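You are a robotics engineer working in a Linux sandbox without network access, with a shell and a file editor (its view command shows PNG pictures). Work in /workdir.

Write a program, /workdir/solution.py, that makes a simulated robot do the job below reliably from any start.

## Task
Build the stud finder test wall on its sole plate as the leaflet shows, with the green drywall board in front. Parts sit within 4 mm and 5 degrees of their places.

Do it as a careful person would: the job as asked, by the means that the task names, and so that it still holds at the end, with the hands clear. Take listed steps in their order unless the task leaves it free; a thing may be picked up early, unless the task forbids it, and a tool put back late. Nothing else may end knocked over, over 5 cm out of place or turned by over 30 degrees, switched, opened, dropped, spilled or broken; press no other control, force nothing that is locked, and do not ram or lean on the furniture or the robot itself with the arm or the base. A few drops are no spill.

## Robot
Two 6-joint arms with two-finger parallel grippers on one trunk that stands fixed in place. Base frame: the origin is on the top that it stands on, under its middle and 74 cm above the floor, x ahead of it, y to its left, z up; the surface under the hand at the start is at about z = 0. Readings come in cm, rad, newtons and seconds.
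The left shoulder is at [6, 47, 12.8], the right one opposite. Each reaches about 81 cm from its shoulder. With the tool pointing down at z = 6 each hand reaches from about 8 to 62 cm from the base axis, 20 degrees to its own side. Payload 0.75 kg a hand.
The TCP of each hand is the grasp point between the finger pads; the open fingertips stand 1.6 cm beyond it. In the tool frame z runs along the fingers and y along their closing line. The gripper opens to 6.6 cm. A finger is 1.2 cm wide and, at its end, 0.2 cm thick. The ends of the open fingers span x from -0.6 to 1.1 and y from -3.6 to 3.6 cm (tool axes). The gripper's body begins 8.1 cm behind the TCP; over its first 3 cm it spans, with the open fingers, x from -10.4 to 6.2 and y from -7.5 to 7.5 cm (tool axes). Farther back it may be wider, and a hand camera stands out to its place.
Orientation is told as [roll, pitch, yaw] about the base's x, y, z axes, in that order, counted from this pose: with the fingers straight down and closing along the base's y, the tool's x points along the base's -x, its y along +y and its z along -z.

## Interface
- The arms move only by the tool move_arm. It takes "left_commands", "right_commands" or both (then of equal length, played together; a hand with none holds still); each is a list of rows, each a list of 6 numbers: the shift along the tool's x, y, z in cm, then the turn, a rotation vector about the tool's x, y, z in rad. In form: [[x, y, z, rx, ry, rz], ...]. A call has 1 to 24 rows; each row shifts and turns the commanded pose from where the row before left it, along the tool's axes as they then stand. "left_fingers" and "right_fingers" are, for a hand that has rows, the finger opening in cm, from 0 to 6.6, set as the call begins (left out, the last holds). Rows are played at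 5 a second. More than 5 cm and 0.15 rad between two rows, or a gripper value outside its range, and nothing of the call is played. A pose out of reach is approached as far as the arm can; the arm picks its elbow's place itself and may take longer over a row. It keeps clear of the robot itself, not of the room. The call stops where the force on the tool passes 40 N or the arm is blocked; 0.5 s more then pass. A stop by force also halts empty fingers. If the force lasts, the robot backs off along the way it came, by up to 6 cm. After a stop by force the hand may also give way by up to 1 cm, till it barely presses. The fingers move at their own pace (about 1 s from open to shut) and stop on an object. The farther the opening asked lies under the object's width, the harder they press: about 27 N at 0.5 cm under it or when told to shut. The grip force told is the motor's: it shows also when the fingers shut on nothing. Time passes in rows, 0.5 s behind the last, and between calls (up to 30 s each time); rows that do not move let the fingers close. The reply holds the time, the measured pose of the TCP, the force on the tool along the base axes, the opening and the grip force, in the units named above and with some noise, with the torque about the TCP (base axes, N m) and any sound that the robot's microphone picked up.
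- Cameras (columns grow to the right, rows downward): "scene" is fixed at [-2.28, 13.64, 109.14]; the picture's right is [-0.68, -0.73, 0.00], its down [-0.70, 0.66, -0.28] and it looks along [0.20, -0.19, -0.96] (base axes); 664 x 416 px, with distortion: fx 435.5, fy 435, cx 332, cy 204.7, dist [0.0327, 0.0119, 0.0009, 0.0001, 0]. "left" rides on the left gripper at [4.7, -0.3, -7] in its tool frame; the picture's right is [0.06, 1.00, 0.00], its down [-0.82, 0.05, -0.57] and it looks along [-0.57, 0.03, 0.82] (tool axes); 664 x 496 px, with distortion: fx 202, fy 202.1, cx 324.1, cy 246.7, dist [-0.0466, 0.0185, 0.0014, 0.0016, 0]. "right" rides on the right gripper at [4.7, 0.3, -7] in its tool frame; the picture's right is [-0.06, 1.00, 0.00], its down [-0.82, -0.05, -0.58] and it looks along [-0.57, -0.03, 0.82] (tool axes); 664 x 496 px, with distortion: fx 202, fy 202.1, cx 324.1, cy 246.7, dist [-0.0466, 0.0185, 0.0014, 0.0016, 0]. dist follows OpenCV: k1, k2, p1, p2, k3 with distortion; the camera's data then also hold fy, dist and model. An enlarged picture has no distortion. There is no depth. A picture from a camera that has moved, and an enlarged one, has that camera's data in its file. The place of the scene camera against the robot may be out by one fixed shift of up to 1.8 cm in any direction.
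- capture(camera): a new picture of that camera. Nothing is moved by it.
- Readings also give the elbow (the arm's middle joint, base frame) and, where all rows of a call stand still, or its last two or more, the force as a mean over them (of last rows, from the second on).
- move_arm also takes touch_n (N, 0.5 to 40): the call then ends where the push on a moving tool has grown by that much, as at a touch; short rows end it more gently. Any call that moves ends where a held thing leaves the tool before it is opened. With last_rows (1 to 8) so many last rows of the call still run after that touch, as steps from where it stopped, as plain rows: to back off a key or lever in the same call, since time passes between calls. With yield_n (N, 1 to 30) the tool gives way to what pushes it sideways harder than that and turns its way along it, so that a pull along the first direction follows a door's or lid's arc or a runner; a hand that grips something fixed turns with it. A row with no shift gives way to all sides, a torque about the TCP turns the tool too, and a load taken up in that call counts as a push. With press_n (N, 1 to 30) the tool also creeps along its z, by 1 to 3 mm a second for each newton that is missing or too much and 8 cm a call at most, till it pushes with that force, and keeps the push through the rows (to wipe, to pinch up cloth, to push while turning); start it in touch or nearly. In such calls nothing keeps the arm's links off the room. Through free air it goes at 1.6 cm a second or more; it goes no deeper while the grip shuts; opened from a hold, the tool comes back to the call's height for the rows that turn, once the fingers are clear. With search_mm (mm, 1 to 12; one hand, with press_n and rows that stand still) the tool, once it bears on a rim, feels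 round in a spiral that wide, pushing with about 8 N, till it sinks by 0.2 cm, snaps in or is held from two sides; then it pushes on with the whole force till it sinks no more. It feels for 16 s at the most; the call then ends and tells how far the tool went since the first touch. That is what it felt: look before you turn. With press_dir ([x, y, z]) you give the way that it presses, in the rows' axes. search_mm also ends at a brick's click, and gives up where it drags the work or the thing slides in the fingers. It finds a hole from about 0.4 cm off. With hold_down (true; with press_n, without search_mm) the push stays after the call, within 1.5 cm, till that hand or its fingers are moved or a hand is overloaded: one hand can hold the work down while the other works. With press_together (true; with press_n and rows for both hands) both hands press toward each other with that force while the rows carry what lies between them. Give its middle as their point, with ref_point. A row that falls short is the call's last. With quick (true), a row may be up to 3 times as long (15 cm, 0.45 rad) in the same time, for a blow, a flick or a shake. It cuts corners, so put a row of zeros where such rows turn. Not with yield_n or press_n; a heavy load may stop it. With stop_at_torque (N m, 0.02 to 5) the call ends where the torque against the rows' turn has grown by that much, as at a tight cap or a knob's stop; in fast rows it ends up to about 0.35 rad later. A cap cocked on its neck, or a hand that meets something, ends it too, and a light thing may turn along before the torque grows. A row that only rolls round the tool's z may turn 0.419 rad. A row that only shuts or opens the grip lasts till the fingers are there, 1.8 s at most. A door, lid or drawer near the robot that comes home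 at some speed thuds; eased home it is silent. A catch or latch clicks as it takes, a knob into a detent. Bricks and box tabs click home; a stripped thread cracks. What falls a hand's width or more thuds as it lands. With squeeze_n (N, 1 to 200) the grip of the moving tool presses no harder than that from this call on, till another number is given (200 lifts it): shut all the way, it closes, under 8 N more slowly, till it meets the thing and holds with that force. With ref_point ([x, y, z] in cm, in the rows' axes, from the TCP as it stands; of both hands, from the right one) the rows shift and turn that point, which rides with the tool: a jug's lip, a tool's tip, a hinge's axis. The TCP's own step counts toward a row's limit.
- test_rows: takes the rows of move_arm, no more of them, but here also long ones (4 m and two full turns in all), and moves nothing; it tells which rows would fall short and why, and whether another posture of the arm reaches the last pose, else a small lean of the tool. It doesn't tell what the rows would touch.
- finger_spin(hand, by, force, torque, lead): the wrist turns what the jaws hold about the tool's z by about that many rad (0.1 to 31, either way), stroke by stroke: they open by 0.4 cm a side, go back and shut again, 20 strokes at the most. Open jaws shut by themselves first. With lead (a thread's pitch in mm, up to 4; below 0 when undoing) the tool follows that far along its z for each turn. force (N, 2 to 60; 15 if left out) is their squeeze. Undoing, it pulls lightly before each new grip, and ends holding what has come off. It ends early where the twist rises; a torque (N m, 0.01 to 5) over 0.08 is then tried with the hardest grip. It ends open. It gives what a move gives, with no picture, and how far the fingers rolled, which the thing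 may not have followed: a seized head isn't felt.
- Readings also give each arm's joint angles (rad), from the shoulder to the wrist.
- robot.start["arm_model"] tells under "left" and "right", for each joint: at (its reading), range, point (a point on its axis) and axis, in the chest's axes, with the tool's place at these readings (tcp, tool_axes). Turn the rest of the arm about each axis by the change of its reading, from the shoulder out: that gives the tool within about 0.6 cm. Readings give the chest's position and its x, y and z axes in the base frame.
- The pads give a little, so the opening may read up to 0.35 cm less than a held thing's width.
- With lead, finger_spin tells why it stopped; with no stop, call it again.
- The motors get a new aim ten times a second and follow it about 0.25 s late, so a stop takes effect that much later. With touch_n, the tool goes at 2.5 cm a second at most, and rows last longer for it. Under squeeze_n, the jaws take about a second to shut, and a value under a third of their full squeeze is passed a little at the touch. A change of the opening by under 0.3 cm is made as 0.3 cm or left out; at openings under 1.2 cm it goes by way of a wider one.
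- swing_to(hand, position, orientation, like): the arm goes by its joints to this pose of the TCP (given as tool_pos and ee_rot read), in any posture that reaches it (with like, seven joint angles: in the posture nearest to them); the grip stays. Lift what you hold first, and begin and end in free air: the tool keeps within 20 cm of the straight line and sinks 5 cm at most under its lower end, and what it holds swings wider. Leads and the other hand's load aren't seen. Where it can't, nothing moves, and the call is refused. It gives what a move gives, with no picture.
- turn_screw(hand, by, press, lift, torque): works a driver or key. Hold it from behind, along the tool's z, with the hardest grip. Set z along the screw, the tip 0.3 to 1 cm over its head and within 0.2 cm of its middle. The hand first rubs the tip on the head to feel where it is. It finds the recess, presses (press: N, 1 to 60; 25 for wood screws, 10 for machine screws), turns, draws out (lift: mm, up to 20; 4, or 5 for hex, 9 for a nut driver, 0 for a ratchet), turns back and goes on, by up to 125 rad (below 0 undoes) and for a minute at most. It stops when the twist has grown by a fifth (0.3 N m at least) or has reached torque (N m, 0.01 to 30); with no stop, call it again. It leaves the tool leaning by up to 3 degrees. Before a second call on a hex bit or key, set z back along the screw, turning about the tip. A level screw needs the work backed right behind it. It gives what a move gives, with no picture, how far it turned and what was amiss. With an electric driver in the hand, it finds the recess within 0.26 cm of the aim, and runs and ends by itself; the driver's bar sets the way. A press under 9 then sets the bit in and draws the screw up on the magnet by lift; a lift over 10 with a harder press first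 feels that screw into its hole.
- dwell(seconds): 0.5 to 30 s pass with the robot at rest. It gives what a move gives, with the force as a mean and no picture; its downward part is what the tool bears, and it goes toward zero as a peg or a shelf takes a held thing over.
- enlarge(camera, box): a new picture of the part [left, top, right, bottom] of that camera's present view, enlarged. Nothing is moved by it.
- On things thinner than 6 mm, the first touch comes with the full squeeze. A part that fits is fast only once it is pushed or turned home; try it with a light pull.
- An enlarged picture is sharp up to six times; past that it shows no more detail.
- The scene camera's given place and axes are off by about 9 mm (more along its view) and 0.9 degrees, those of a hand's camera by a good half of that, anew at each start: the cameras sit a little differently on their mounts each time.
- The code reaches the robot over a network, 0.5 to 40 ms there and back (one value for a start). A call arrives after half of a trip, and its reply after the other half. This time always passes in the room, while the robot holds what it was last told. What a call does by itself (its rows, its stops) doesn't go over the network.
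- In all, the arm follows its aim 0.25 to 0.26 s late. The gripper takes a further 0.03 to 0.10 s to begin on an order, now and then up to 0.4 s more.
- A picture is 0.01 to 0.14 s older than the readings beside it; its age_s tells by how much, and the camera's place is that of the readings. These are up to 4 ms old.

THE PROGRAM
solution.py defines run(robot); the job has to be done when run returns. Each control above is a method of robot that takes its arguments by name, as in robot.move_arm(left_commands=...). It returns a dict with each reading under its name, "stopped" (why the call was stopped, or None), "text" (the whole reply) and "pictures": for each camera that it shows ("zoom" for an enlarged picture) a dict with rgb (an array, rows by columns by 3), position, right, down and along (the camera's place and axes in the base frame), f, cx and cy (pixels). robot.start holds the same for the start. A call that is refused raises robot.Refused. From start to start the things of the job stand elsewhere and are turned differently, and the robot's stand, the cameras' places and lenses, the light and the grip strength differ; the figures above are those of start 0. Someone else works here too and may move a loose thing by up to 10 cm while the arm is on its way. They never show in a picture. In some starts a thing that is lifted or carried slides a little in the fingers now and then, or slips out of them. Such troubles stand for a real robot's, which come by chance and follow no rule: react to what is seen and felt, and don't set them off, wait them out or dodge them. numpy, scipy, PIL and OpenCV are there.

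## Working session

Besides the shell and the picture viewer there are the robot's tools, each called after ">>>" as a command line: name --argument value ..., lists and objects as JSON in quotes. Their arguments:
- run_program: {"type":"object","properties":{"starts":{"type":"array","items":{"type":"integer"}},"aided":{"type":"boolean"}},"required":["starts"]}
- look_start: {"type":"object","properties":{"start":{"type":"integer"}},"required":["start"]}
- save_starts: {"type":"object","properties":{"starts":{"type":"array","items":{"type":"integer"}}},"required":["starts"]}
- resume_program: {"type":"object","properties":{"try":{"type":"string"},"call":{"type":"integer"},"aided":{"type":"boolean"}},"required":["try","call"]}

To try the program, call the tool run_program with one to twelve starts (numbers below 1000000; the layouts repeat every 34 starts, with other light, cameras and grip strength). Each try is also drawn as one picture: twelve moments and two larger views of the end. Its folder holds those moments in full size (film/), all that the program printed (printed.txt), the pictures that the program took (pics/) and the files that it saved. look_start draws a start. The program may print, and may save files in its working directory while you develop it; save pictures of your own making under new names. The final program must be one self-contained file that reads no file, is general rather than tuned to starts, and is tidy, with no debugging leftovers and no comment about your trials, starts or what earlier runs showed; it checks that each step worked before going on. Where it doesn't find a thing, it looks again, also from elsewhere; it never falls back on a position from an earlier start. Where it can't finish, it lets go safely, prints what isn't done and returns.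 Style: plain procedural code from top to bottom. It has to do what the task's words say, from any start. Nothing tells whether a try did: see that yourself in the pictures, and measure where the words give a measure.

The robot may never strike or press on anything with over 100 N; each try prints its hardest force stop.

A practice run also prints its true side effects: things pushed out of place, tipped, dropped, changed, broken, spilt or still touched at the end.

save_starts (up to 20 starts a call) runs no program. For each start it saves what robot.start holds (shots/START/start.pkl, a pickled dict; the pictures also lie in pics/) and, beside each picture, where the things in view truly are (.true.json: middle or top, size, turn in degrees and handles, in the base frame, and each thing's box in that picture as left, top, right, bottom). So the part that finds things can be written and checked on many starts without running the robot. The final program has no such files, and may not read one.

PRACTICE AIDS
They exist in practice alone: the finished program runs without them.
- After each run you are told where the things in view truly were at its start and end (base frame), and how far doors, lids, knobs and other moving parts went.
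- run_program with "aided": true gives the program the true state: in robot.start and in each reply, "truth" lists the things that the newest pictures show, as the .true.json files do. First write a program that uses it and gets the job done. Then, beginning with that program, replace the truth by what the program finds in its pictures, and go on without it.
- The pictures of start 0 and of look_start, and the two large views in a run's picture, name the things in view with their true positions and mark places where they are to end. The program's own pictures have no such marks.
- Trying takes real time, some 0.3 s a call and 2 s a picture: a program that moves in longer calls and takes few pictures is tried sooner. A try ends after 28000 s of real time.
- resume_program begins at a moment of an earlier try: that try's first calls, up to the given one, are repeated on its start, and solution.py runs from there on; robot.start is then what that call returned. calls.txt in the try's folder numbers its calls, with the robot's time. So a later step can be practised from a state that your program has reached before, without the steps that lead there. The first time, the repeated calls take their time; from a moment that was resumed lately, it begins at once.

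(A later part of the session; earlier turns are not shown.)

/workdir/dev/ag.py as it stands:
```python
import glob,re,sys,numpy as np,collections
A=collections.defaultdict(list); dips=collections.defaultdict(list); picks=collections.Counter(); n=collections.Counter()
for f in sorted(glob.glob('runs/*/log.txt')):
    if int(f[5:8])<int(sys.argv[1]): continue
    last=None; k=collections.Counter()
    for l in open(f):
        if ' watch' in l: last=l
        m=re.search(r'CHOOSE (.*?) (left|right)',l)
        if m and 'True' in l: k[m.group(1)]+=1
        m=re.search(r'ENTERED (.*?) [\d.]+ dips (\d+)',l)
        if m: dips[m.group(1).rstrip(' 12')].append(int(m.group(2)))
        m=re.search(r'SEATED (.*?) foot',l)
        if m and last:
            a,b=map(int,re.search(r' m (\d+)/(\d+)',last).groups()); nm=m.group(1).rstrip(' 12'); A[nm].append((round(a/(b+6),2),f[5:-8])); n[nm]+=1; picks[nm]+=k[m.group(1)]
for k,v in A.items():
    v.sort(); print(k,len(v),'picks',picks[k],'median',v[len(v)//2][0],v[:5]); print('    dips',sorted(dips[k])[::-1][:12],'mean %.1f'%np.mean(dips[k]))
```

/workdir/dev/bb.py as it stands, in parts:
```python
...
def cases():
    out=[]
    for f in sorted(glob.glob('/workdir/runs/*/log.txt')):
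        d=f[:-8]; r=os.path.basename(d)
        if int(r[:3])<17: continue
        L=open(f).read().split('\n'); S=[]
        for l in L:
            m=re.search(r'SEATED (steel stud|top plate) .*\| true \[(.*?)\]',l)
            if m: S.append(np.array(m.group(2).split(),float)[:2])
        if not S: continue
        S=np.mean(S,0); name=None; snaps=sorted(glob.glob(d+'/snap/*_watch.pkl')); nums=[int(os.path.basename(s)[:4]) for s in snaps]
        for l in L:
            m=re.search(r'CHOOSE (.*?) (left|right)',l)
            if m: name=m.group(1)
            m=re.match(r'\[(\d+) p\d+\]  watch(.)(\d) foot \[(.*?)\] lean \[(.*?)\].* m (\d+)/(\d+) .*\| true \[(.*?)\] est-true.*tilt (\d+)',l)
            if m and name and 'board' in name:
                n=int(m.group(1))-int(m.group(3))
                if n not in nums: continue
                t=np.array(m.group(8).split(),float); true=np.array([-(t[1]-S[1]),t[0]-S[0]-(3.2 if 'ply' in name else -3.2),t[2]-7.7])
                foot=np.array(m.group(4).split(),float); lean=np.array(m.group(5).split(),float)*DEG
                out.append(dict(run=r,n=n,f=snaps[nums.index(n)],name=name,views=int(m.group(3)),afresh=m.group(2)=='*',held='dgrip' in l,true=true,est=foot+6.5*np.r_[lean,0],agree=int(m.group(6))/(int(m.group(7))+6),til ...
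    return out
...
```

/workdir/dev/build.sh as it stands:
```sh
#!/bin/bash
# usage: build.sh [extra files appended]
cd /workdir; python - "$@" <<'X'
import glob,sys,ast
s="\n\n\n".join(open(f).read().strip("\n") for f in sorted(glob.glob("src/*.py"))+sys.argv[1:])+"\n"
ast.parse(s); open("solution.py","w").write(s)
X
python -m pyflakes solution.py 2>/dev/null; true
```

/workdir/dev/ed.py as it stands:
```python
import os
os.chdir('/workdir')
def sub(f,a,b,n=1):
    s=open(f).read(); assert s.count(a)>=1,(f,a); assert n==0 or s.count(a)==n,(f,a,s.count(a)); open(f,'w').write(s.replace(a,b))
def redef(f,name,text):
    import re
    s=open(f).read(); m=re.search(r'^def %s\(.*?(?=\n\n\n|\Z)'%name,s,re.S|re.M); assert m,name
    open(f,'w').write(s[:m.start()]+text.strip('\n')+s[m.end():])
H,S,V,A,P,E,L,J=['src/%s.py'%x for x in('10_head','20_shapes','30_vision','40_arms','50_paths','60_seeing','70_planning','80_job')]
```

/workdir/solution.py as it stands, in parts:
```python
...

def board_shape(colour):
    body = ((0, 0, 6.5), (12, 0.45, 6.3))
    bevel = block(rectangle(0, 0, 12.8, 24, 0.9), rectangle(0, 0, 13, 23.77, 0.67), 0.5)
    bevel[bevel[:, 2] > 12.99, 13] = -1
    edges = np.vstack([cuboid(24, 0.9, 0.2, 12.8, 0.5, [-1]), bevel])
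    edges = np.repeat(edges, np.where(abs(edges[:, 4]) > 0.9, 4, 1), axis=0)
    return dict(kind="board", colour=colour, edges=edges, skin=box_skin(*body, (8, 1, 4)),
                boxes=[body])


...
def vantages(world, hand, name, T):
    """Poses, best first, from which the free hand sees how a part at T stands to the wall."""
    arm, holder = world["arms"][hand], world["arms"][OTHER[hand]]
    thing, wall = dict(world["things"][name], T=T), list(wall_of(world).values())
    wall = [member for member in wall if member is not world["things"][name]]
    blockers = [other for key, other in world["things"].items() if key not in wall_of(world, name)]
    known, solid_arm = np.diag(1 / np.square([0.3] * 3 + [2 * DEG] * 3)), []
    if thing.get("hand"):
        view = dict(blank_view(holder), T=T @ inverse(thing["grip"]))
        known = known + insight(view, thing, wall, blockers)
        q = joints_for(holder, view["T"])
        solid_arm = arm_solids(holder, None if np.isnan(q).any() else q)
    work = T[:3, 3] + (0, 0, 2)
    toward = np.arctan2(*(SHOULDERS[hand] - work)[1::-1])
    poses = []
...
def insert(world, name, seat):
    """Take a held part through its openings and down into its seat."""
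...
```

>>> run_program --starts '[2046,2048,2050,2053,2045,2052]' --aided true

```text
start 2046: the program ran to its end; ended at 1009 s after 614 calls; force stops 0; side effects: none; picture: runs/029_start2046/film.png
truly, at the start (base frame, cm): pine stud middle [39.3, 24.4, 6.7], turned -66.0 degrees; steel stud middle [43.7, 30.1, 6.7], turned -61.0 degrees; pine stud middle [41.8, 11.4, 6.7], turned -49.0 degrees; top plate middle [20.0, 33.2, 0.9], turned 70.0 degrees; copper pipe middle [15.7, -19.2, 8.5], turned -119.0 degrees; white pipe middle [12.5, -24.9, 8.5], turned -119.0 degrees; blue conduit middle [9.3, -30.6, 8.5], turned -119.0 degrees; drywall board middle [42.0, -34.8, 7.3], turned -56.0 degrees; plywood board middle [47.0, -31.4, 7.3], turned -56.0 degrees; test wall leaflet middle [59.1, 2.5, 13.3], turned -82.0 degrees; board stand middle [44.5, -33.1, 1.3], turned -56.0 degrees; pipe block middle [12.5, -24.9, 1.5], turned -119.0 degrees; sanding block middle [67.0, -33.0, 1.5], turned -98.0 degrees
truly, at the end (base frame, cm): pine stud middle [31.0, 7.8, 7.9], turned -90.0 degrees; steel stud middle [31.0, -3.0, 7.9], turned -90.0 degrees; pine stud middle [31.0, -13.8, 7.9], turned -90.0 degrees; top plate middle [31.1, -3.0, 13.4], turned -90.0 degrees; copper pipe middle [30.9, 2.4, 9.1], turned -128.0 degrees; white pipe middle [31.1, -6.7, 9.1], turned -142.0 degrees; blue conduit middle [30.9, -10.3, 9.1], turned -92.0 degrees; drywall board middle [27.8, -3.1, 7.7], turned -90.0 degrees; plywood board middle [34.2, -3.0, 7.7], turned -90.0 degrees; pipe block middle [12.5, -24.9, 1.5], turned -119.0 degrees; board stand middle [44.1, -33.3, 1.3], turned -56.0 degrees
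Looking again: the blue conduit is no longer where it was
The wall is built.

start 2048: the program ran to its end; ended at 904 s after 553 calls; force stops 0; side effects: none; picture: runs/029_start2048/film.png
truly, at the start (base frame, cm): pine stud middle [24.0, 18.1, 6.7], turned 10.0 degrees; steel stud middle [32.0, 36.7, 6.7], turned -97.0 degrees; pine stud middle [36.3, 18.3, 6.7], turned -99.0 degrees; top plate middle [11.3, 20.1, 0.9], turned -82.0 degrees; copper pipe middle [12.4, -23.4, 8.5], turned -59.0 degrees; white pipe middle [15.7, -29.0, 8.5], turned -59.0 degrees; blue conduit middle [19.1, -34.6, 8.5], turned -59.0 degrees; drywall board middle [36.8, -24.0, 7.3], turned -124.0 degrees; plywood board middle [41.8, -27.4, 7.3], turned -124.0 degrees; board stand middle [39.3, -25.7, 1.3], turned -124.0 degrees; test wall leaflet middle [56.3, 14.5, 13.3], turned -72.0 degrees; pipe block middle [15.7, -29.0, 1.5], turned -59.0 degrees; sanding block middle [67.0, -33.0, 1.5], turned -98.0 degrees
truly, at the end (base frame, cm): pine stud middle [31.0, -13.8, 7.9], turned -90.0 degrees; steel stud middle [31.0, -3.0, 7.9], turned -90.0 degrees; pine stud middle [31.0, 7.8, 7.9], turned -90.0 degrees; top plate middle [31.0, -3.0, 13.4], turned -90.0 degrees; copper pipe middle [30.9, 2.3, 9.1], turned -94.0 degrees; white pipe middle [30.9, -6.9, 9.1], turned -40.0 degrees; blue conduit middle [31.0, -10.4, 9.1], turned -42.0 degrees; drywall board middle [27.8, -2.9, 7.7], turned -90.0 degrees; plywood board middle [34.2, -3.0, 7.7], turned -90.0 degrees; pipe block middle [15.7, -29.0, 1.5], turned -59.0 degrees; board stand middle [39.3, -25.7, 1.3], turned -123.0 degrees
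The wall is built.

start 2050: the program ran to its end; ended at 969 s after 578 calls; force stops 0; side effects: none; picture: runs/029_start2050/film.png
truly, at the start (base frame, cm): pine stud middle [38.3, 30.2, 6.7], turned 59.0 degrees; steel stud middle [30.3, 37.2, 6.7], turned -63.0 degrees; pine stud middle [21.4, 10.3, 6.7], turned -58.0 degrees; top plate middle [10.7, 22.3, 0.9], turned -79.0 degrees; copper pipe middle [10.5, -16.0, 8.5], turned -64.0 degrees; white pipe middle [13.4, -21.8, 8.5], turned -64.0 degrees; blue conduit middle [16.3, -27.6, 8.5], turned -64.0 degrees; drywall board middle [38.9, -35.5, 7.3], turned -90.0 degrees; plywood board middle [44.9, -35.4, 7.3], turned -90.0 degrees; test wall leaflet middle [58.1, 2.2, 13.3], turned -78.0 degrees; board stand middle [41.9, -35.4, 1.3], turned -90.0 degrees; pipe block middle [13.4, -21.8, 1.5], turned -64.0 degrees; sanding block middle [67.0, -33.0, 1.5], turned -98.0 degrees
truly, at the end (base frame, cm): pine stud middle [31.0, 7.8, 7.9], turned 90.0 degrees; steel stud middle [31.0, -3.0, 7.9], turned -90.0 degrees; pine stud middle [31.0, -13.8, 7.9], turned -90.0 degrees; top plate middle [31.0, -2.9, 13.4], turned -90.0 degrees; copper pipe middle [31.0, 2.4, 9.1], turned -95.0 degrees; white pipe middle [30.9, -6.7, 9.1], turned -87.0 degrees; blue conduit middle [31.1, -10.3, 9.1], turned -53.0 degrees; drywall board middle [27.8, -3.1, 7.7], turned -90.0 degrees; plywood board middle [34.2, -3.1, 7.7], turned -90.0 degrees; board stand middle [41.9, -35.4, 1.3], turned -90.0 degrees; pipe block middle [13.4, -21.8, 1.5], turned -64.0 degrees
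The wall is built.

start 2053: the program ran to its end; ended at 1000 s after 606 calls; force stops 0; side effects: none; picture: runs/029_start2053/film.png
truly, at the start (base frame, cm): pine stud middle [24.2, 28.9, 6.7], turned -96.0 degrees; steel stud middle [33.0, 34.2, 6.7], turned -67.0 degrees; pine stud middle [34.3, 18.0, 6.7], turned -80.0 degrees; top plate middle [11.7, 23.2, 0.9], turned -63.0 degrees; copper pipe middle [14.4, -22.6, 8.5], turned -65.0 degrees; white pipe middle [17.1, -28.5, 8.5], turned -65.0 degrees; blue conduit middle [19.9, -34.3, 8.5], turned -65.0 degrees; drywall board middle [40.2, -34.2, 7.3], turned -113.0 degrees; plywood board middle [45.7, -36.5, 7.3], turned -113.0 degrees; pipe block middle [17.1, -28.5, 1.5], turned -65.0 degrees; test wall leaflet middle [52.5, 13.8, 13.3], turned -96.0 degrees; board stand middle [43.0, -35.3, 1.3], turned -113.0 degrees
truly, at the end (base frame, cm): pine stud middle [31.0, 7.8, 7.9], turned -90.0 degrees; steel stud middle [31.0, -3.0, 7.9], turned -91.0 degrees; pine stud middle [31.0, -13.8, 7.9], turned -90.0 degrees; top plate middle [31.0, -2.9, 13.4], turned -90.0 degrees; copper pipe middle [30.9, 2.4, 9.1], turned -100.0 degrees; white pipe middle [30.9, -6.8, 9.1], turned -70.0 degrees; blue conduit middle [30.9, -10.4, 9.1], turned -28.0 degrees; drywall board middle [27.8, -2.9, 7.7], turned -90.0 degrees; plywood board middle [34.2, -3.0, 7.7], turned -90.0 degrees; pipe block middle [17.1, -28.5, 1.5], turned -64.0 degrees; board stand middle [43.0, -35.3, 1.3], turned -113.0 degrees
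Looking again: the top plate is no longer where it was
The wall is built.

start 2045: the program ran to its end; ended at 959 s after 576 calls; force stops 0; side effects: none; picture: runs/029_start2045/film.png
truly, at the start (base frame, cm): pine stud middle [19.2, 30.9, 6.7], turned -74.0 degrees; steel stud middle [27.8, 44.1, 6.7], turned -117.0 degrees; pine stud middle [36.5, 20.7, 6.7], turned 15.0 degrees; top plate middle [2.2, 24.5, 0.9], turned 0.0 degrees; copper pipe middle [16.4, -20.4, 8.5], turned -110.0 degrees; white pipe middle [14.1, -26.5, 8.5], turned -110.0 degrees; blue conduit middle [11.8, -32.6, 8.5], turned -110.0 degrees; drywall board middle [30.1, -26.9, 7.3], turned -102.0 degrees; plywood board middle [35.9, -28.2, 7.3], turned -102.0 degrees; test wall leaflet middle [54.3, 9.3, 13.3], turned -76.0 degrees; board stand middle [33.0, -27.5, 1.3], turned -102.0 degrees; pipe block middle [14.1, -26.5, 1.5], turned -110.0 degrees
truly, at the end (base frame, cm): pine stud middle [26.0, 12.8, 7.9], turned -90.0 degrees; steel stud middle [26.0, 2.0, 7.9], turned -90.0 degrees; pine stud middle [26.0, -8.9, 7.9], turned -90.0 degrees; top plate middle [26.0, 2.0, 13.4], turned -90.0 degrees; copper pipe middle [26.0, 7.4, 9.1], turned 178.0 degrees; white pipe middle [26.0, -1.9, 9.1], turned -121.0 degrees; blue conduit middle [26.0, -5.3, 9.1], turned -103.0 degrees; drywall board middle [22.8, 2.0, 7.7], turned -90.0 degrees; plywood board middle [29.2, 2.1, 7.7], turned -90.0 degrees; board stand middle [33.0, -27.5, 1.3], turned -102.0 degrees; pipe block middle [14.1, -26.5, 1.5], turned -110.0 degrees
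The wall is built.

start 2052: the program ran to its end; ended at 964 s after 562 calls; force stops 0; side effects: none; picture: runs/029_start2052/film.png
truly, at the start (base frame, cm): pine stud middle [34.6, 51.0, 6.7], turned -100.0 degrees; steel stud middle [43.1, 48.8, 6.7], turned -150.0 degrees; pine stud middle [21.2, 30.0, 6.7], turned -47.0 degrees; top plate middle [20.0, 52.2, 0.9], turned -85.0 degrees; copper pipe middle [22.4, -11.3, 8.5], turned -118.0 degrees; white pipe middle [19.3, -17.0, 8.5], turned -118.0 degrees; blue conduit middle [16.3, -22.7, 8.5], turned -118.0 degrees; drywall board middle [39.9, -8.8, 7.3], turned -122.0 degrees; plywood board middle [45.0, -12.0, 7.3], turned -122.0 degrees; board stand middle [42.4, -10.4, 1.3], turned -122.0 degrees; pipe block middle [19.3, -17.0, 1.5], turned -118.0 degrees; test wall leaflet middle [59.9, 31.8, 13.3], turned -98.0 degrees; sanding block middle [67.0, -13.0, 1.5], turned -98.0 degrees
truly, at the end (base frame, cm): pine stud middle [31.0, 27.8, 7.9], turned -90.0 degrees; steel stud middle [31.0, 17.0, 7.9], turned 90.0 degrees; pine stud middle [31.0, 6.2, 7.9], turned -90.0 degrees; top plate middle [31.0, 17.0, 13.4], turned -90.0 degrees; copper pipe middle [30.9, 22.5, 9.1], turned -95.0 degrees; white pipe middle [31.1, 13.3, 9.1], turned -110.0 degrees; blue conduit middle [31.0, 9.5, 9.1], turned -169.0 degrees; drywall board middle [27.8, 17.1, 7.7], turned -90.0 degrees; plywood board middle [34.2, 17.1, 7.7], turned -90.0 degrees; pipe block middle [19.3, -17.0, 1.5], turned -118.0 degrees; test wall leaflet middle [59.9, 31.8, 13.3], turned -98.0 degrees
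The wall is built.
```

```bash
cd /workdir; diff -r src bak/src_029 && echo "src = bak/src_029"; python dev/ag.py 29; cd dev; python - <<'EOF'
from bb import *
C=[c for c in cases() if c['run'].startswith('029')]
for nm in ('plywood board','drywall board'):
    for tag,sel in (('held',lambda c:c['views']==2 and c['held']),('final',lambda c:not c['held'])):
        E=np.array([c['est']-c['true'] for c in C if c['name']==nm and sel(c)])
        print(nm,tag,len(E),'mean',E.mean(0),'rms',np.sqrt((E**2).mean(0)),'max',abs(E).max(0))
EOF
cd ..; grep -h -E "TROUBLE|STOPPED|TEXT|Traceback" runs/029_*/log.txt | cut -c1-150 | head -20
```

```text
src = bak/src_029
pine stud 12 picks 12 median 0.88 [(0.79, '029_start2052'), (0.8, '029_start2050'), (0.83, '029_start2050'), (0.86, '029_start2053'), (0.87, '029_start2046')]
    dips [4, 1, 1, 1, 1, 1, 1, 1, 1, 1, 1, 1] mean 1.2
steel stud 6 picks 6 median 0.88 [(0.85, '029_start2046'), (0.86, '029_start2053'), (0.87, '029_start2050'), (0.88, '029_start2045'), (0.88, '029_start2048')]
    dips [2, 1, 1, 1, 1, 1] mean 1.2
top plate 6 picks 7 median 0.94 [(0.9, '029_start2046'), (0.91, '029_start2050'), (0.91, '029_start2053'), (0.94, '029_start2052'), (0.95, '029_start2045')]
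    dips [1, 1, 1, 1, 1, 1] mean 1.0
copper pipe 6 picks 6 median 0.78 [(0.72, '029_start2052'), (0.74, '029_start2046'), (0.78, '029_start2045'), (0.78, '029_start2050'), (0.81, '029_start2053')]
    dips [5, 2, 1, 1, 1, 1, 1, 1, 1, 1, 1, 1] mean 1.4
white pipe 6 picks 6 median 0.76 [(0.67, '029_start2048'), (0.68, '029_start2046'), (0.73, '029_start2045'), (0.76, '029_start2050'), (0.77, '029_start2053')]
    dips [7, 5, 4, 4, 3, 1, 1, 1, 1, 1, 1, 1] mean 2.5
blue conduit 6 picks 7 median 0.74 [(0.68, '029_start2048'), (0.7, '029_start2046'), (0.7, '029_start2053'), (0.74, '029_start2052'), (0.83, '029_start2045')]
    dips [2, 2, 1, 1, 1, 1, 1, 1, 1, 1, 1, 1] mean 1.2
plywood board 6 picks 6 median 0.83 [(0.74, '029_start2053'), (0.82, '029_start2048'), (0.83, '029_start2046'), (0.83, '029_start2052'), (0.84, '029_start2050')]
    dips [9, 2, 1, 1, 1, 1] mean 2.5
drywall board 6 picks 6 median 0.91 [(0.86, '029_start2046'), (0.9, '029_start2050'), (0.9, '029_start2053'), (0.91, '029_start2048'), (0.94, '029_start2045')]
    dips [4, 1, 1, 1, 1, 1] mean 1.5
plywood board held 29 mean [-0.01 -0.01  0.01] rms [0.06 0.05 0.03] max [0.13 0.1  0.07]
plywood board final 6 mean [ 0.   -0.01 -0.01] rms [0.02 0.03 0.01] max [0.04 0.06 0.03]
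drywall board held 26 mean [-0.02 -0.04  0.01] rms [0.04 0.06 0.03] max [0.07 0.13 0.07]
drywall board final 6 mean [ 0.02 -0.01  0.  ] rms [0.04 0.03 0.  ] max [0.07 0.06 0.  ]
[401 p115] TROUBLE in sight the blue conduit is no longer where it was
[401 p115] TROUBLE in pick the blue conduit is no longer where it was
[187 p56] TROUBLE in sight the top plate is no longer where it was
[187 p56] TROUBLE in pick the top plate is no longer where it was
```

```bash
cd /workdir && f=$(grep -l "ENTERED plywood board 2.0 dips 9" runs/029_*/log.txt); echo $f; sed -n '/CHOOSE plywood/,/SEATED plywood/p' $f | tail -n +8 | sed 's/ dgrip.*| true/ true/; s/est-true.*tilt/tilt/' | cut -c1-150
```

```text
runs/029_start2050/log.txt
[477 p145]  post left eye-work [-18.86 -18.57  22.91]
[479 p147]  watch*2 foot [-0.6   1.9   3.91] lean [0.31 0.5 ] yaw -0.7 m 220/237 sole 227/249 true [36.2 -2.5 11.6] tilt 0
[480 p147]  steer 3.10 (1) foot [-0.11 -0.14  3.  ] lean [0.03 0.28] yaw 0.3 Fz 1
[482 p149]  watch 2 foot [-0.12 -0.07  2.99] lean [0.1  0.06] yaw 0.3 m 202/230 sole 185/189 true [34.1 -2.9 10.7] tilt 0
[485 p149]  steer 2.50 (3) foot [-0.06  0.13  2.53] lean [ 0.79 -0.39] yaw 0.0 Fz -2
[487 p151]  watch 2 foot [-0.03  0.2   2.54] lean [ 0.74 -0.64] yaw 0.1 m 206/227 sole 172/174 true [34.3 -3.1 10.2] tilt 1
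[490 p151]  steer 2.50 (3) foot [-0.15  0.03  2.47] lean [ 0.58 -0.47] yaw -0.0 Fz -4
[491 p151]  dip 1.35 (1) foot [-0.16  0.05  1.77] lean [ 0.06 -0.19] yaw -0.1 Fz -1
[492 p151]  dip 1.47 (1) foot [-0.21  0.11  1.62] lean [ 0.06 -0.19] yaw -0.1 Fz 0
[494 p153]  watch 2 foot [-0.58  0.04  1.63] lean [1.85 0.05] yaw -0.2 m 168/188 sole 190/197 true [34.2 -2.6  9.3] tilt 2
[495 p153]  dip 2.94 (1) foot [-0.65  0.06  2.57] lean [ 2.59 -0.4 ] yaw -0.2 Fz -2
[496 p153]  dip 3.10 (1) foot [-0.73  0.12  3.12] lean [ 3.05 -0.79] yaw -0.2 Fz -3
[498 p155]  watch 2 foot [-0.64  0.16  2.64] lean [ 2.59 -0.9 ] yaw -0.2 m 199/221 sole 183/185 true [34.2 -2.6 10.3] tilt 3
[503 p155]  steer 2.50 (5) foot [-0.05  0.12  2.45] lean [ 0.25 -0.47] yaw 0.0 Fz -4
[505 p157]  watch 2 foot [-0.06  0.1   2.43] lean [ 0.32 -0.43] yaw 0.0 m 210/228 sole 194/198 true [34.2 -3.  10.1] tilt 1
[505 p157]  steer 2.50 (0) foot [-0.06  0.1   2.43] lean [ 0.32 -0.43] yaw 0.0 Fz -4
[506 p157]  dip 1.33 (1) foot [-0.01  0.18  1.85] lean [-0.2  -0.04] yaw -0.2 Fz -0
[507 p157]  dip 1.55 (1) foot [0.   0.22 1.84] lean [-0.2  -0.04] yaw -0.2 Fz 4
[508 p157]  dip 2.59 (1) foot [-0.24  0.34  2.09] lean [ 0.38 -0.32] yaw -0.6 Fz -1
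[509 p157]  dip 2.63 (1) foot [-0.34  0.41  2.64] lean [ 0.89 -0.72] yaw -0.5 Fz -1
[511 p159]  watch 2 foot [-0.39  0.38  2.68] lean [ 1.11 -0.43] yaw -0.4 m 203/233 sole 173/177 true [34.5 -2.7 10.4] tilt 1
[513 p159]  steer 2.50 (2) foot [-0.09  0.02  2.55] lean [ 0.76 -0.2 ] yaw 0.2 Fz -3
[515 p161]  watch 2 foot [-0.08  0.    2.53] lean [ 0.77 -0.1 ] yaw 0.1 m 216/234 sole 196/198 true [34.1 -3.  10.2] tilt 1
[515 p161]  steer 2.50 (0) foot [-0.08  0.    2.53] lean [ 0.77 -0.1 ] yaw 0.1 Fz -3
[516 p161]  dip 1.31 (1) foot [ 0.15 -0.02  1.29] lean [-0.44  0.62] yaw 0.1 Fz -2
[518 p163]  watch 2 foot [ 0.1  -0.02  1.28] lean [-0.22  0.53] yaw -0.1 m 153/169 sole 197/201 true [34.2 -3.   9. ] tilt 1
[518 p163] ENTERED plywood board 2.0 dips 9 pics 18
[519 p163]  steer 0.83 (1) foot [-0.08 -0.05  0.97] lean [0.13 0.36] yaw 0.0 Fz 1
[524 p165]  watch*2 foot [ 0.01 -0.15 -0.03] lean [0.29 0.79] yaw 0.2 m 158/183 sole 212/215  | true [34.2 -3.1  7.7] tilt 0
[529 p165] SEATED plywood board foot [ 0.01 -0.15 -0.03] lean [0.29 0.79] yaw 0.2 | true [34.2 -3.1  7.7] tilt 0
```

>>> run_program --starts '[3067,3071,3078,3074,3086,3081]' --aided false

```text
start 3067: the program ran to its end; ended at 922 s after 557 calls; force stops 0; side effects: none; picture: runs/030_start3067/film.png
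truly, at the start (base frame, cm): pine stud middle [20.8, 33.4, 6.7], turned -89.0 degrees; steel stud middle [30.0, 56.9, 6.7], turned -80.0 degrees; pine stud middle [32.9, 43.0, 6.7], turned 18.0 degrees; top plate middle [20.8, 50.2, 0.9], turned -77.0 degrees; copper pipe middle [15.3, 0.7, 8.5], turned -74.0 degrees; white pipe middle [17.1, -5.6, 8.5], turned -74.0 degrees; blue conduit middle [18.9, -11.8, 8.5], turned -74.0 degrees; drywall board middle [30.3, -19.7, 7.3], turned -92.0 degrees; plywood board middle [36.3, -19.9, 7.3], turned -92.0 degrees; parts bin middle [63.0, -39.0, 6.3], turned -86.0 degrees; test wall leaflet middle [54.1, 23.8, 13.3], turned -87.0 degrees; board stand middle [33.3, -19.8, 1.3], turned -92.0 degrees; parts bin middle [64.0, -77.0, 6.3], turned -90.0 degrees
truly, at the end (base frame, cm): pine stud middle [31.0, 6.2, 7.9], turned -90.0 degrees; steel stud middle [31.0, 17.0, 7.9], turned -90.0 degrees; pine stud middle [31.0, 27.8, 7.9], turned -90.0 degrees; top plate middle [31.1, 17.0, 13.4], turned -90.0 degrees; copper pipe middle [31.0, 22.4, 9.1], turned -40.0 degrees; white pipe middle [31.0, 13.2, 9.1], turned -46.0 degrees; blue conduit middle [31.0, 9.7, 9.1], turned -90.0 degrees; drywall board middle [27.8, 17.0, 7.7], turned -90.0 degrees; plywood board middle [34.2, 17.1, 7.7], turned -90.0 degrees; board stand middle [33.0, -19.7, 1.3], turned -92.0 degrees; test wall leaflet middle [54.1, 23.8, 13.3], turned -87.0 degrees
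The wall is built.

start 3071: the program ran to its end; ended at 878 s after 521 calls; force stops 0; side effects: none; picture: runs/030_start3071/film.png
truly, at the start (base frame, cm): pine stud middle [42.1, 4.9, 6.7], turned -95.0 degrees; steel stud middle [40.1, 13.4, 6.7], turned -163.0 degrees; pine stud middle [34.4, 10.3, 6.7], turned -172.0 degrees; top plate middle [19.7, 20.7, 0.9], turned -74.0 degrees; copper pipe middle [26.5, -40.3, 8.5], turned -87.0 degrees; white pipe middle [26.8, -46.8, 8.5], turned -87.0 degrees; blue conduit middle [27.2, -53.3, 8.5], turned -87.0 degrees; drywall board middle [38.4, -40.2, 7.3], turned -83.0 degrees; plywood board middle [44.3, -39.5, 7.3], turned -83.0 degrees; pipe block middle [26.8, -46.8, 1.5], turned -87.0 degrees; board stand middle [41.4, -39.9, 1.3], turned -83.0 degrees; sanding block middle [67.0, -43.0, 1.5], turned -98.0 degrees; parts bin middle [63.0, -69.0, 6.3], turned -86.0 degrees
truly, at the end (base frame, cm): pine stud middle [31.0, -23.8, 7.9], turned 90.0 degrees; steel stud middle [31.0, -13.0, 7.9], turned 90.0 degrees; pine stud middle [31.0, -2.2, 7.9], turned 90.0 degrees; top plate middle [31.0, -13.0, 13.4], turned -90.0 degrees; copper pipe middle [30.9, -7.7, 9.1], turned -42.0 degrees; white pipe middle [31.1, -16.9, 9.1], turned -33.0 degrees; blue conduit middle [30.9, -20.5, 9.1], turned -17.0 degrees; drywall board middle [27.8, -13.0, 7.7], turned -90.0 degrees; plywood board middle [34.2, -13.1, 7.7], turned -90.0 degrees; pipe block middle [26.8, -46.8, 1.5], turned -87.0 degrees; board stand middle [41.3, -39.9, 1.3], turned -83.0 degrees
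The wall is built.

start 3078: the program ran to its end; ended at 931 s after 560 calls; force stops 0; side effects: none; picture: runs/030_start3078/film.png
truly, at the start (base frame, cm): pine stud middle [33.7, 19.7, 6.7], turned -65.0 degrees; steel stud middle [42.6, 26.8, 6.7], turned 52.0 degrees; pine stud middle [40.8, 3.4, 6.7], turned 170.0 degrees; top plate middle [18.5, 21.1, 0.9], turned 59.0 degrees; copper pipe middle [29.1, -41.0, 8.5], turned -122.0 degrees; white pipe middle [25.8, -46.6, 8.5], turned -120.0 degrees; blue conduit middle [22.3, -52.0, 8.5], turned -122.0 degrees; drywall board middle [42.1, -47.1, 7.3], turned -83.0 degrees; plywood board middle [48.1, -46.4, 7.3], turned -83.0 degrees; pipe block middle [25.7, -46.5, 1.5], turned -122.0 degrees; board stand middle [45.1, -46.8, 1.3], turned -83.0 degrees; test wall leaflet middle [55.4, -8.8, 13.3], turned -90.0 degrees; sanding block middle [67.0, -43.0, 1.5], turned -98.0 degrees
truly, at the end (base frame, cm): pine stud middle [31.0, -2.2, 7.9], turned -90.0 degrees; steel stud middle [31.0, -13.0, 7.9], turned -90.0 degrees; pine stud middle [31.0, -23.8, 7.9], turned 90.0 degrees; top plate middle [31.0, -13.0, 13.4], turned -90.0 degrees; copper pipe middle [30.9, -7.5, 9.1], turned -80.0 degrees; white pipe middle [30.9, -16.8, 9.1], turned -64.0 degrees; blue conduit middle [30.9, -20.3, 9.1], turned -28.0 degrees; drywall board middle [27.8, -13.1, 7.7], turned -90.0 degrees; plywood board middle [34.2, -12.9, 7.7], turned -90.0 degrees; pipe block middle [25.6, -46.5, 1.5], turned -122.0 degrees; board stand middle [45.1, -46.8, 1.3], turned -83.0 degrees
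The wall is built.

start 3074: the program ran to its end; ended at 980 s after 606 calls; force stops 0; side effects: none; picture: runs/030_start3074/film.png
truly, at the start (base frame, cm): pine stud middle [24.3, 31.4, 6.7], turned -82.0 degrees; steel stud middle [22.5, 38.6, 6.7], turned -113.0 degrees; pine stud middle [19.7, 22.0, 6.7], turned -136.0 degrees; top plate middle [-2.6, 27.2, 0.9], turned -31.0 degrees; copper pipe middle [3.9, -13.6, 8.5], turned -84.0 degrees; white pipe middle [4.6, -20.1, 8.5], turned -84.0 degrees; blue conduit middle [5.3, -26.5, 8.5], turned -84.0 degrees; drywall board middle [26.4, -33.0, 7.3], turned -85.0 degrees; plywood board middle [31.7, -32.8, 7.3], turned -85.0 degrees; test wall leaflet middle [45.0, 20.2, 13.3], turned -69.0 degrees; board stand middle [28.7, -33.1, 1.3], turned -85.0 degrees; pipe block middle [4.6, -20.1, 1.5], turned -84.0 degrees; sanding block middle [57.0, -28.0, 1.5], turned -98.0 degrees
truly, at the end (base frame, cm): pine stud middle [21.0, 12.8, 7.9], turned -90.0 degrees; steel stud middle [21.0, 2.0, 7.9], turned -90.0 degrees; pine stud middle [21.0, -8.8, 7.9], turned -90.0 degrees; top plate middle [21.0, 2.0, 13.4], turned -90.0 degrees; copper pipe middle [21.1, 7.4, 9.1], turned -105.0 degrees; white pipe middle [21.1, -1.9, 9.1], turned -100.0 degrees; blue conduit middle [21.0, -5.4, 9.1], turned -104.0 degrees; drywall board middle [17.8, 1.9, 7.7], turned -90.0 degrees; plywood board middle [24.1, 2.1, 7.7], turned -90.0 degrees; board stand middle [28.7, -33.1, 1.3], turned -85.0 degrees; test wall leaflet middle [45.0, 20.2, 13.3], turned -69.0 degrees; parts bin middle [53.0, -54.0, 6.3], turned -86.0 degrees; pipe block middle [4.6, -20.1, 1.5], turned -84.0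 degrees
The wall is built.

start 3086: the program ran to its end; ended at 978 s after 577 calls; force stops 0; side effects: none; picture: runs/030_start3086/film.png
truly, at the start (base frame, cm): pine stud middle [16.2, 16.0, 6.7], turned -29.0 degrees; steel stud middle [22.6, 33.8, 6.7], turned -54.0 degrees; pine stud middle [22.9, 18.2, 6.7], turned -111.0 degrees; top plate middle [1.1, 21.1, 0.9], turned -119.0 degrees; copper pipe middle [8.1, -18.6, 8.5], turned -69.0 degrees; white pipe middle [10.4, -24.6, 8.5], turned -69.0 degrees; blue conduit middle [12.8, -30.7, 8.5], turned -69.0 degrees; drywall board middle [27.6, -34.8, 7.3], turned -80.0 degrees; plywood board middle [33.6, -33.7, 7.3], turned -80.0 degrees; test wall leaflet middle [43.8, 4.7, 13.3], turned -101.0 degrees; board stand middle [30.6, -34.3, 1.3], turned -80.0 degrees; pipe block middle [10.4, -24.6, 1.5], turned -69.0 degrees; sanding block middle [57.0, -33.0, 1.5], turned -98.0 degrees
truly, at the end (base frame, cm): pine stud middle [21.0, -13.8, 7.9], turned -90.0 degrees; steel stud middle [21.0, -3.0, 7.9], turned -90.0 degrees; pine stud middle [21.0, 7.8, 7.9], turned -90.0 degrees; top plate middle [21.0, -2.9, 13.4], turned -90.0 degrees; copper pipe middle [20.9, 2.5, 9.1], turned -81.0 degrees; white pipe middle [20.9, -6.7, 9.1], turned -77.0 degrees; blue conduit middle [20.9, -10.5, 9.1], turned -68.0 degrees; drywall board middle [17.8, -3.0, 7.7], turned -90.0 degrees; plywood board middle [24.2, -2.9, 7.7], turned -90.0 degrees; board stand middle [30.4, -34.3, 1.3], turned -80.0 degrees; pipe block middle [10.5, -24.7, 1.5], turned -69.0 degrees
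The wall is built.

start 3081: the program ran to its end; ended at 1016 s after 618 calls; force stops 0; side effects: none; picture: runs/030_start3081/film.png
truly, at the start (base frame, cm): pine stud middle [35.0, 15.3, 6.7], turned -68.0 degrees; steel stud middle [33.6, 36.6, 6.7], turned -136.0 degrees; pine stud middle [26.8, 15.8, 6.7], turned -154.0 degrees; top plate middle [19.5, 24.9, 0.9], turned -89.0 degrees; copper pipe middle [17.8, -16.7, 8.5], turned -114.0 degrees; white pipe middle [15.1, -22.7, 8.5], turned -114.0 degrees; blue conduit middle [12.5, -28.6, 8.5], turned -114.0 degrees; drywall board middle [39.0, -34.0, 7.3], turned -84.0 degrees; plywood board middle [44.9, -33.3, 7.3], turned -84.0 degrees; test wall leaflet middle [51.6, 13.8, 13.3], turned -87.0 degrees; pipe block middle [15.1, -22.7, 1.5], turned -114.0 degrees; board stand middle [41.9, -33.7, 1.3], turned -84.0 degrees
truly, at the end (base frame, cm): pine stud middle [31.0, -13.8, 7.9], turned -90.0 degrees; steel stud middle [31.0, -3.0, 7.9], turned 90.0 degrees; pine stud middle [31.0, 7.8, 7.9], turned -90.0 degrees; top plate middle [31.0, -3.0, 13.4], turned -90.0 degrees; copper pipe middle [31.0, 2.4, 9.1], turned -124.0 degrees; white pipe middle [30.9, -6.7, 9.1], turned -129.0 degrees; blue conduit middle [30.9, -10.5, 9.1], turned -120.0 degrees; drywall board middle [27.8, -3.1, 7.7], turned -90.0 degrees; plywood board middle [34.2, -3.0, 7.7], turned -90.0 degrees; pipe block middle [15.2, -22.7, 1.5], turned -114.0 degrees; board stand middle [41.7, -33.7, 1.3], turned -85.0 degrees; test wall leaflet middle [51.6, 13.8, 13.3], turned -87.0 degrees
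The wall is built.
```

```bash
cd /workdir; diff -r src bak/src_029 && echo "src = bak/src_029"; python dev/ag.py 30 | cut -c1-130; grep -H -E "TROUBLE|STOPPED|TEXT|Traceback|PUT BACK" runs/030_*/log.txt | cut -c1-170 | head -20
```

```text
src = bak/src_029
pine stud 12 picks 12 median 0.88 [(0.79, '030_start3086'), (0.81, '030_start3078'), (0.83, '030_start3086'), (0.86, '030_start307
    dips [4, 4, 2, 1, 1, 1, 1, 1, 1, 1, 1, 1] mean 1.6
steel stud 6 picks 6 median 0.88 [(0.81, '030_start3078'), (0.81, '030_start3086'), (0.87, '030_start3067'), (0.88, '030_start3071
    dips [11, 1, 1, 1, 1, 1] mean 2.7
top plate 6 picks 6 median 0.95 [(0.91, '030_start3086'), (0.92, '030_start3067'), (0.93, '030_start3081'), (0.95, '030_start3074'
    dips [1, 1, 1, 1, 1, 1] mean 1.0
copper pipe 6 picks 6 median 0.74 [(0.69, '030_start3071'), (0.69, '030_start3086'), (0.73, '030_start3067'), (0.74, '030_start307
    dips [6, 2, 2, 2, 1, 1, 1, 1, 1, 1, 1, 1] mean 1.7
white pipe 6 picks 6 median 0.74 [(0.65, '030_start3086'), (0.7, '030_start3078'), (0.73, '030_start3074'), (0.74, '030_start3067'
    dips [2, 1, 1, 1, 1, 1, 1, 1, 1, 1, 1, 1] mean 1.1
blue conduit 6 picks 6 median 0.74 [(0.69, '030_start3074'), (0.71, '030_start3086'), (0.72, '030_start3071'), (0.74, '030_start30
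    dips [4, 2, 1, 1, 1, 1, 1, 1, 1, 1, 1, 1] mean 1.3
plywood board 6 picks 6 median 0.87 [(0.75, '030_start3086'), (0.8, '030_start3071'), (0.87, '030_start3067'), (0.87, '030_start30
    dips [4, 1, 1, 1, 1, 1] mean 1.5
drywall board 6 picks 6 median 0.9 [(0.84, '030_start3067'), (0.87, '030_start3086'), (0.88, '030_start3078'), (0.9, '030_start307
    dips [5, 1, 1, 1, 1, 1] mean 1.7
```

View /workdir/runs/030_start3081/film.png

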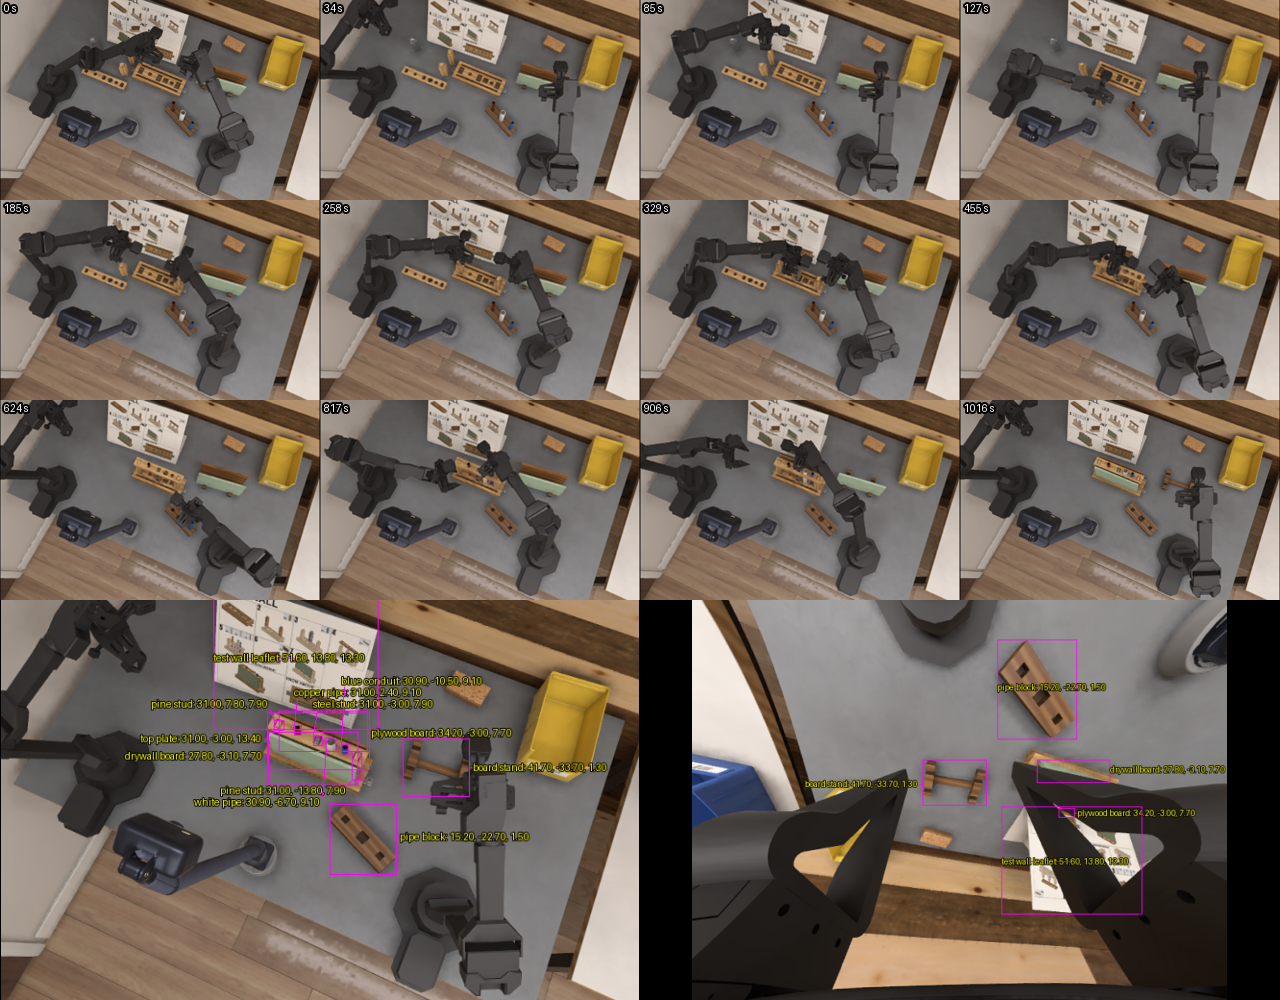

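```bash
cd /workdir && python - <<'EOF'
import sys; sys.path.insert(0,'dev')
from ed import *
sub(S,'''def board_shape(colour):
''','''def board_shape(colour):
    """A board; the short edges across its ends count four times, as they fix it lengthwise."""
''')
sub(L,'''    """Poses, best first, from which the free hand sees how a part at T stands to the wall."""
''','''    """Poses, best first, from which the free hand sees how a part at T stands to the wall.

    A board is best seen from the front, where its outline shows against the table; seen end-on,
    its end is easily taken for the end of its slot.
    """
''')
EOF
dev/build.sh && python dev/lint.py && cp solution.py bak/solution_031.py && cp -r src bak/src_031 && md5sum solution.py && python -c "import ast;ast.parse(open('solution.py').read())" && echo "imports:" && grep -E "^(import|from)" solution.py && echo "suspicious:" ; grep -n -i -E "open\(|pickle|truth\"|DBG|np\.load|imread|imwrite|start [0-9]|TODO" solution.py; grep -n "print(" solution.py; diff <(cat bak/src_025/*.py) <(cat src/*.py) | grep -c '^[<>]'
```

```text
nodoc ['sole_shape', 'stud_shape', 'plate_shape', 'pipe_shape', 'leaflet_shape', 'new_arm']
2072 lines; >100: 0 >110: 0
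6b5cd698742985f0f45c7c65faaf5925  solution.py
imports:
import contextlib
import functools
import itertools
import cv2
import numpy as np
from scipy.spatial.transform import Rotation
suspicious:
2030:            print(f"Looking again: {error}")
2068:        print(f"Stopped: {trouble}")
2071:    print("Not in place: " + ", ".join(missing) if missing else "The wall is built.")
45
```

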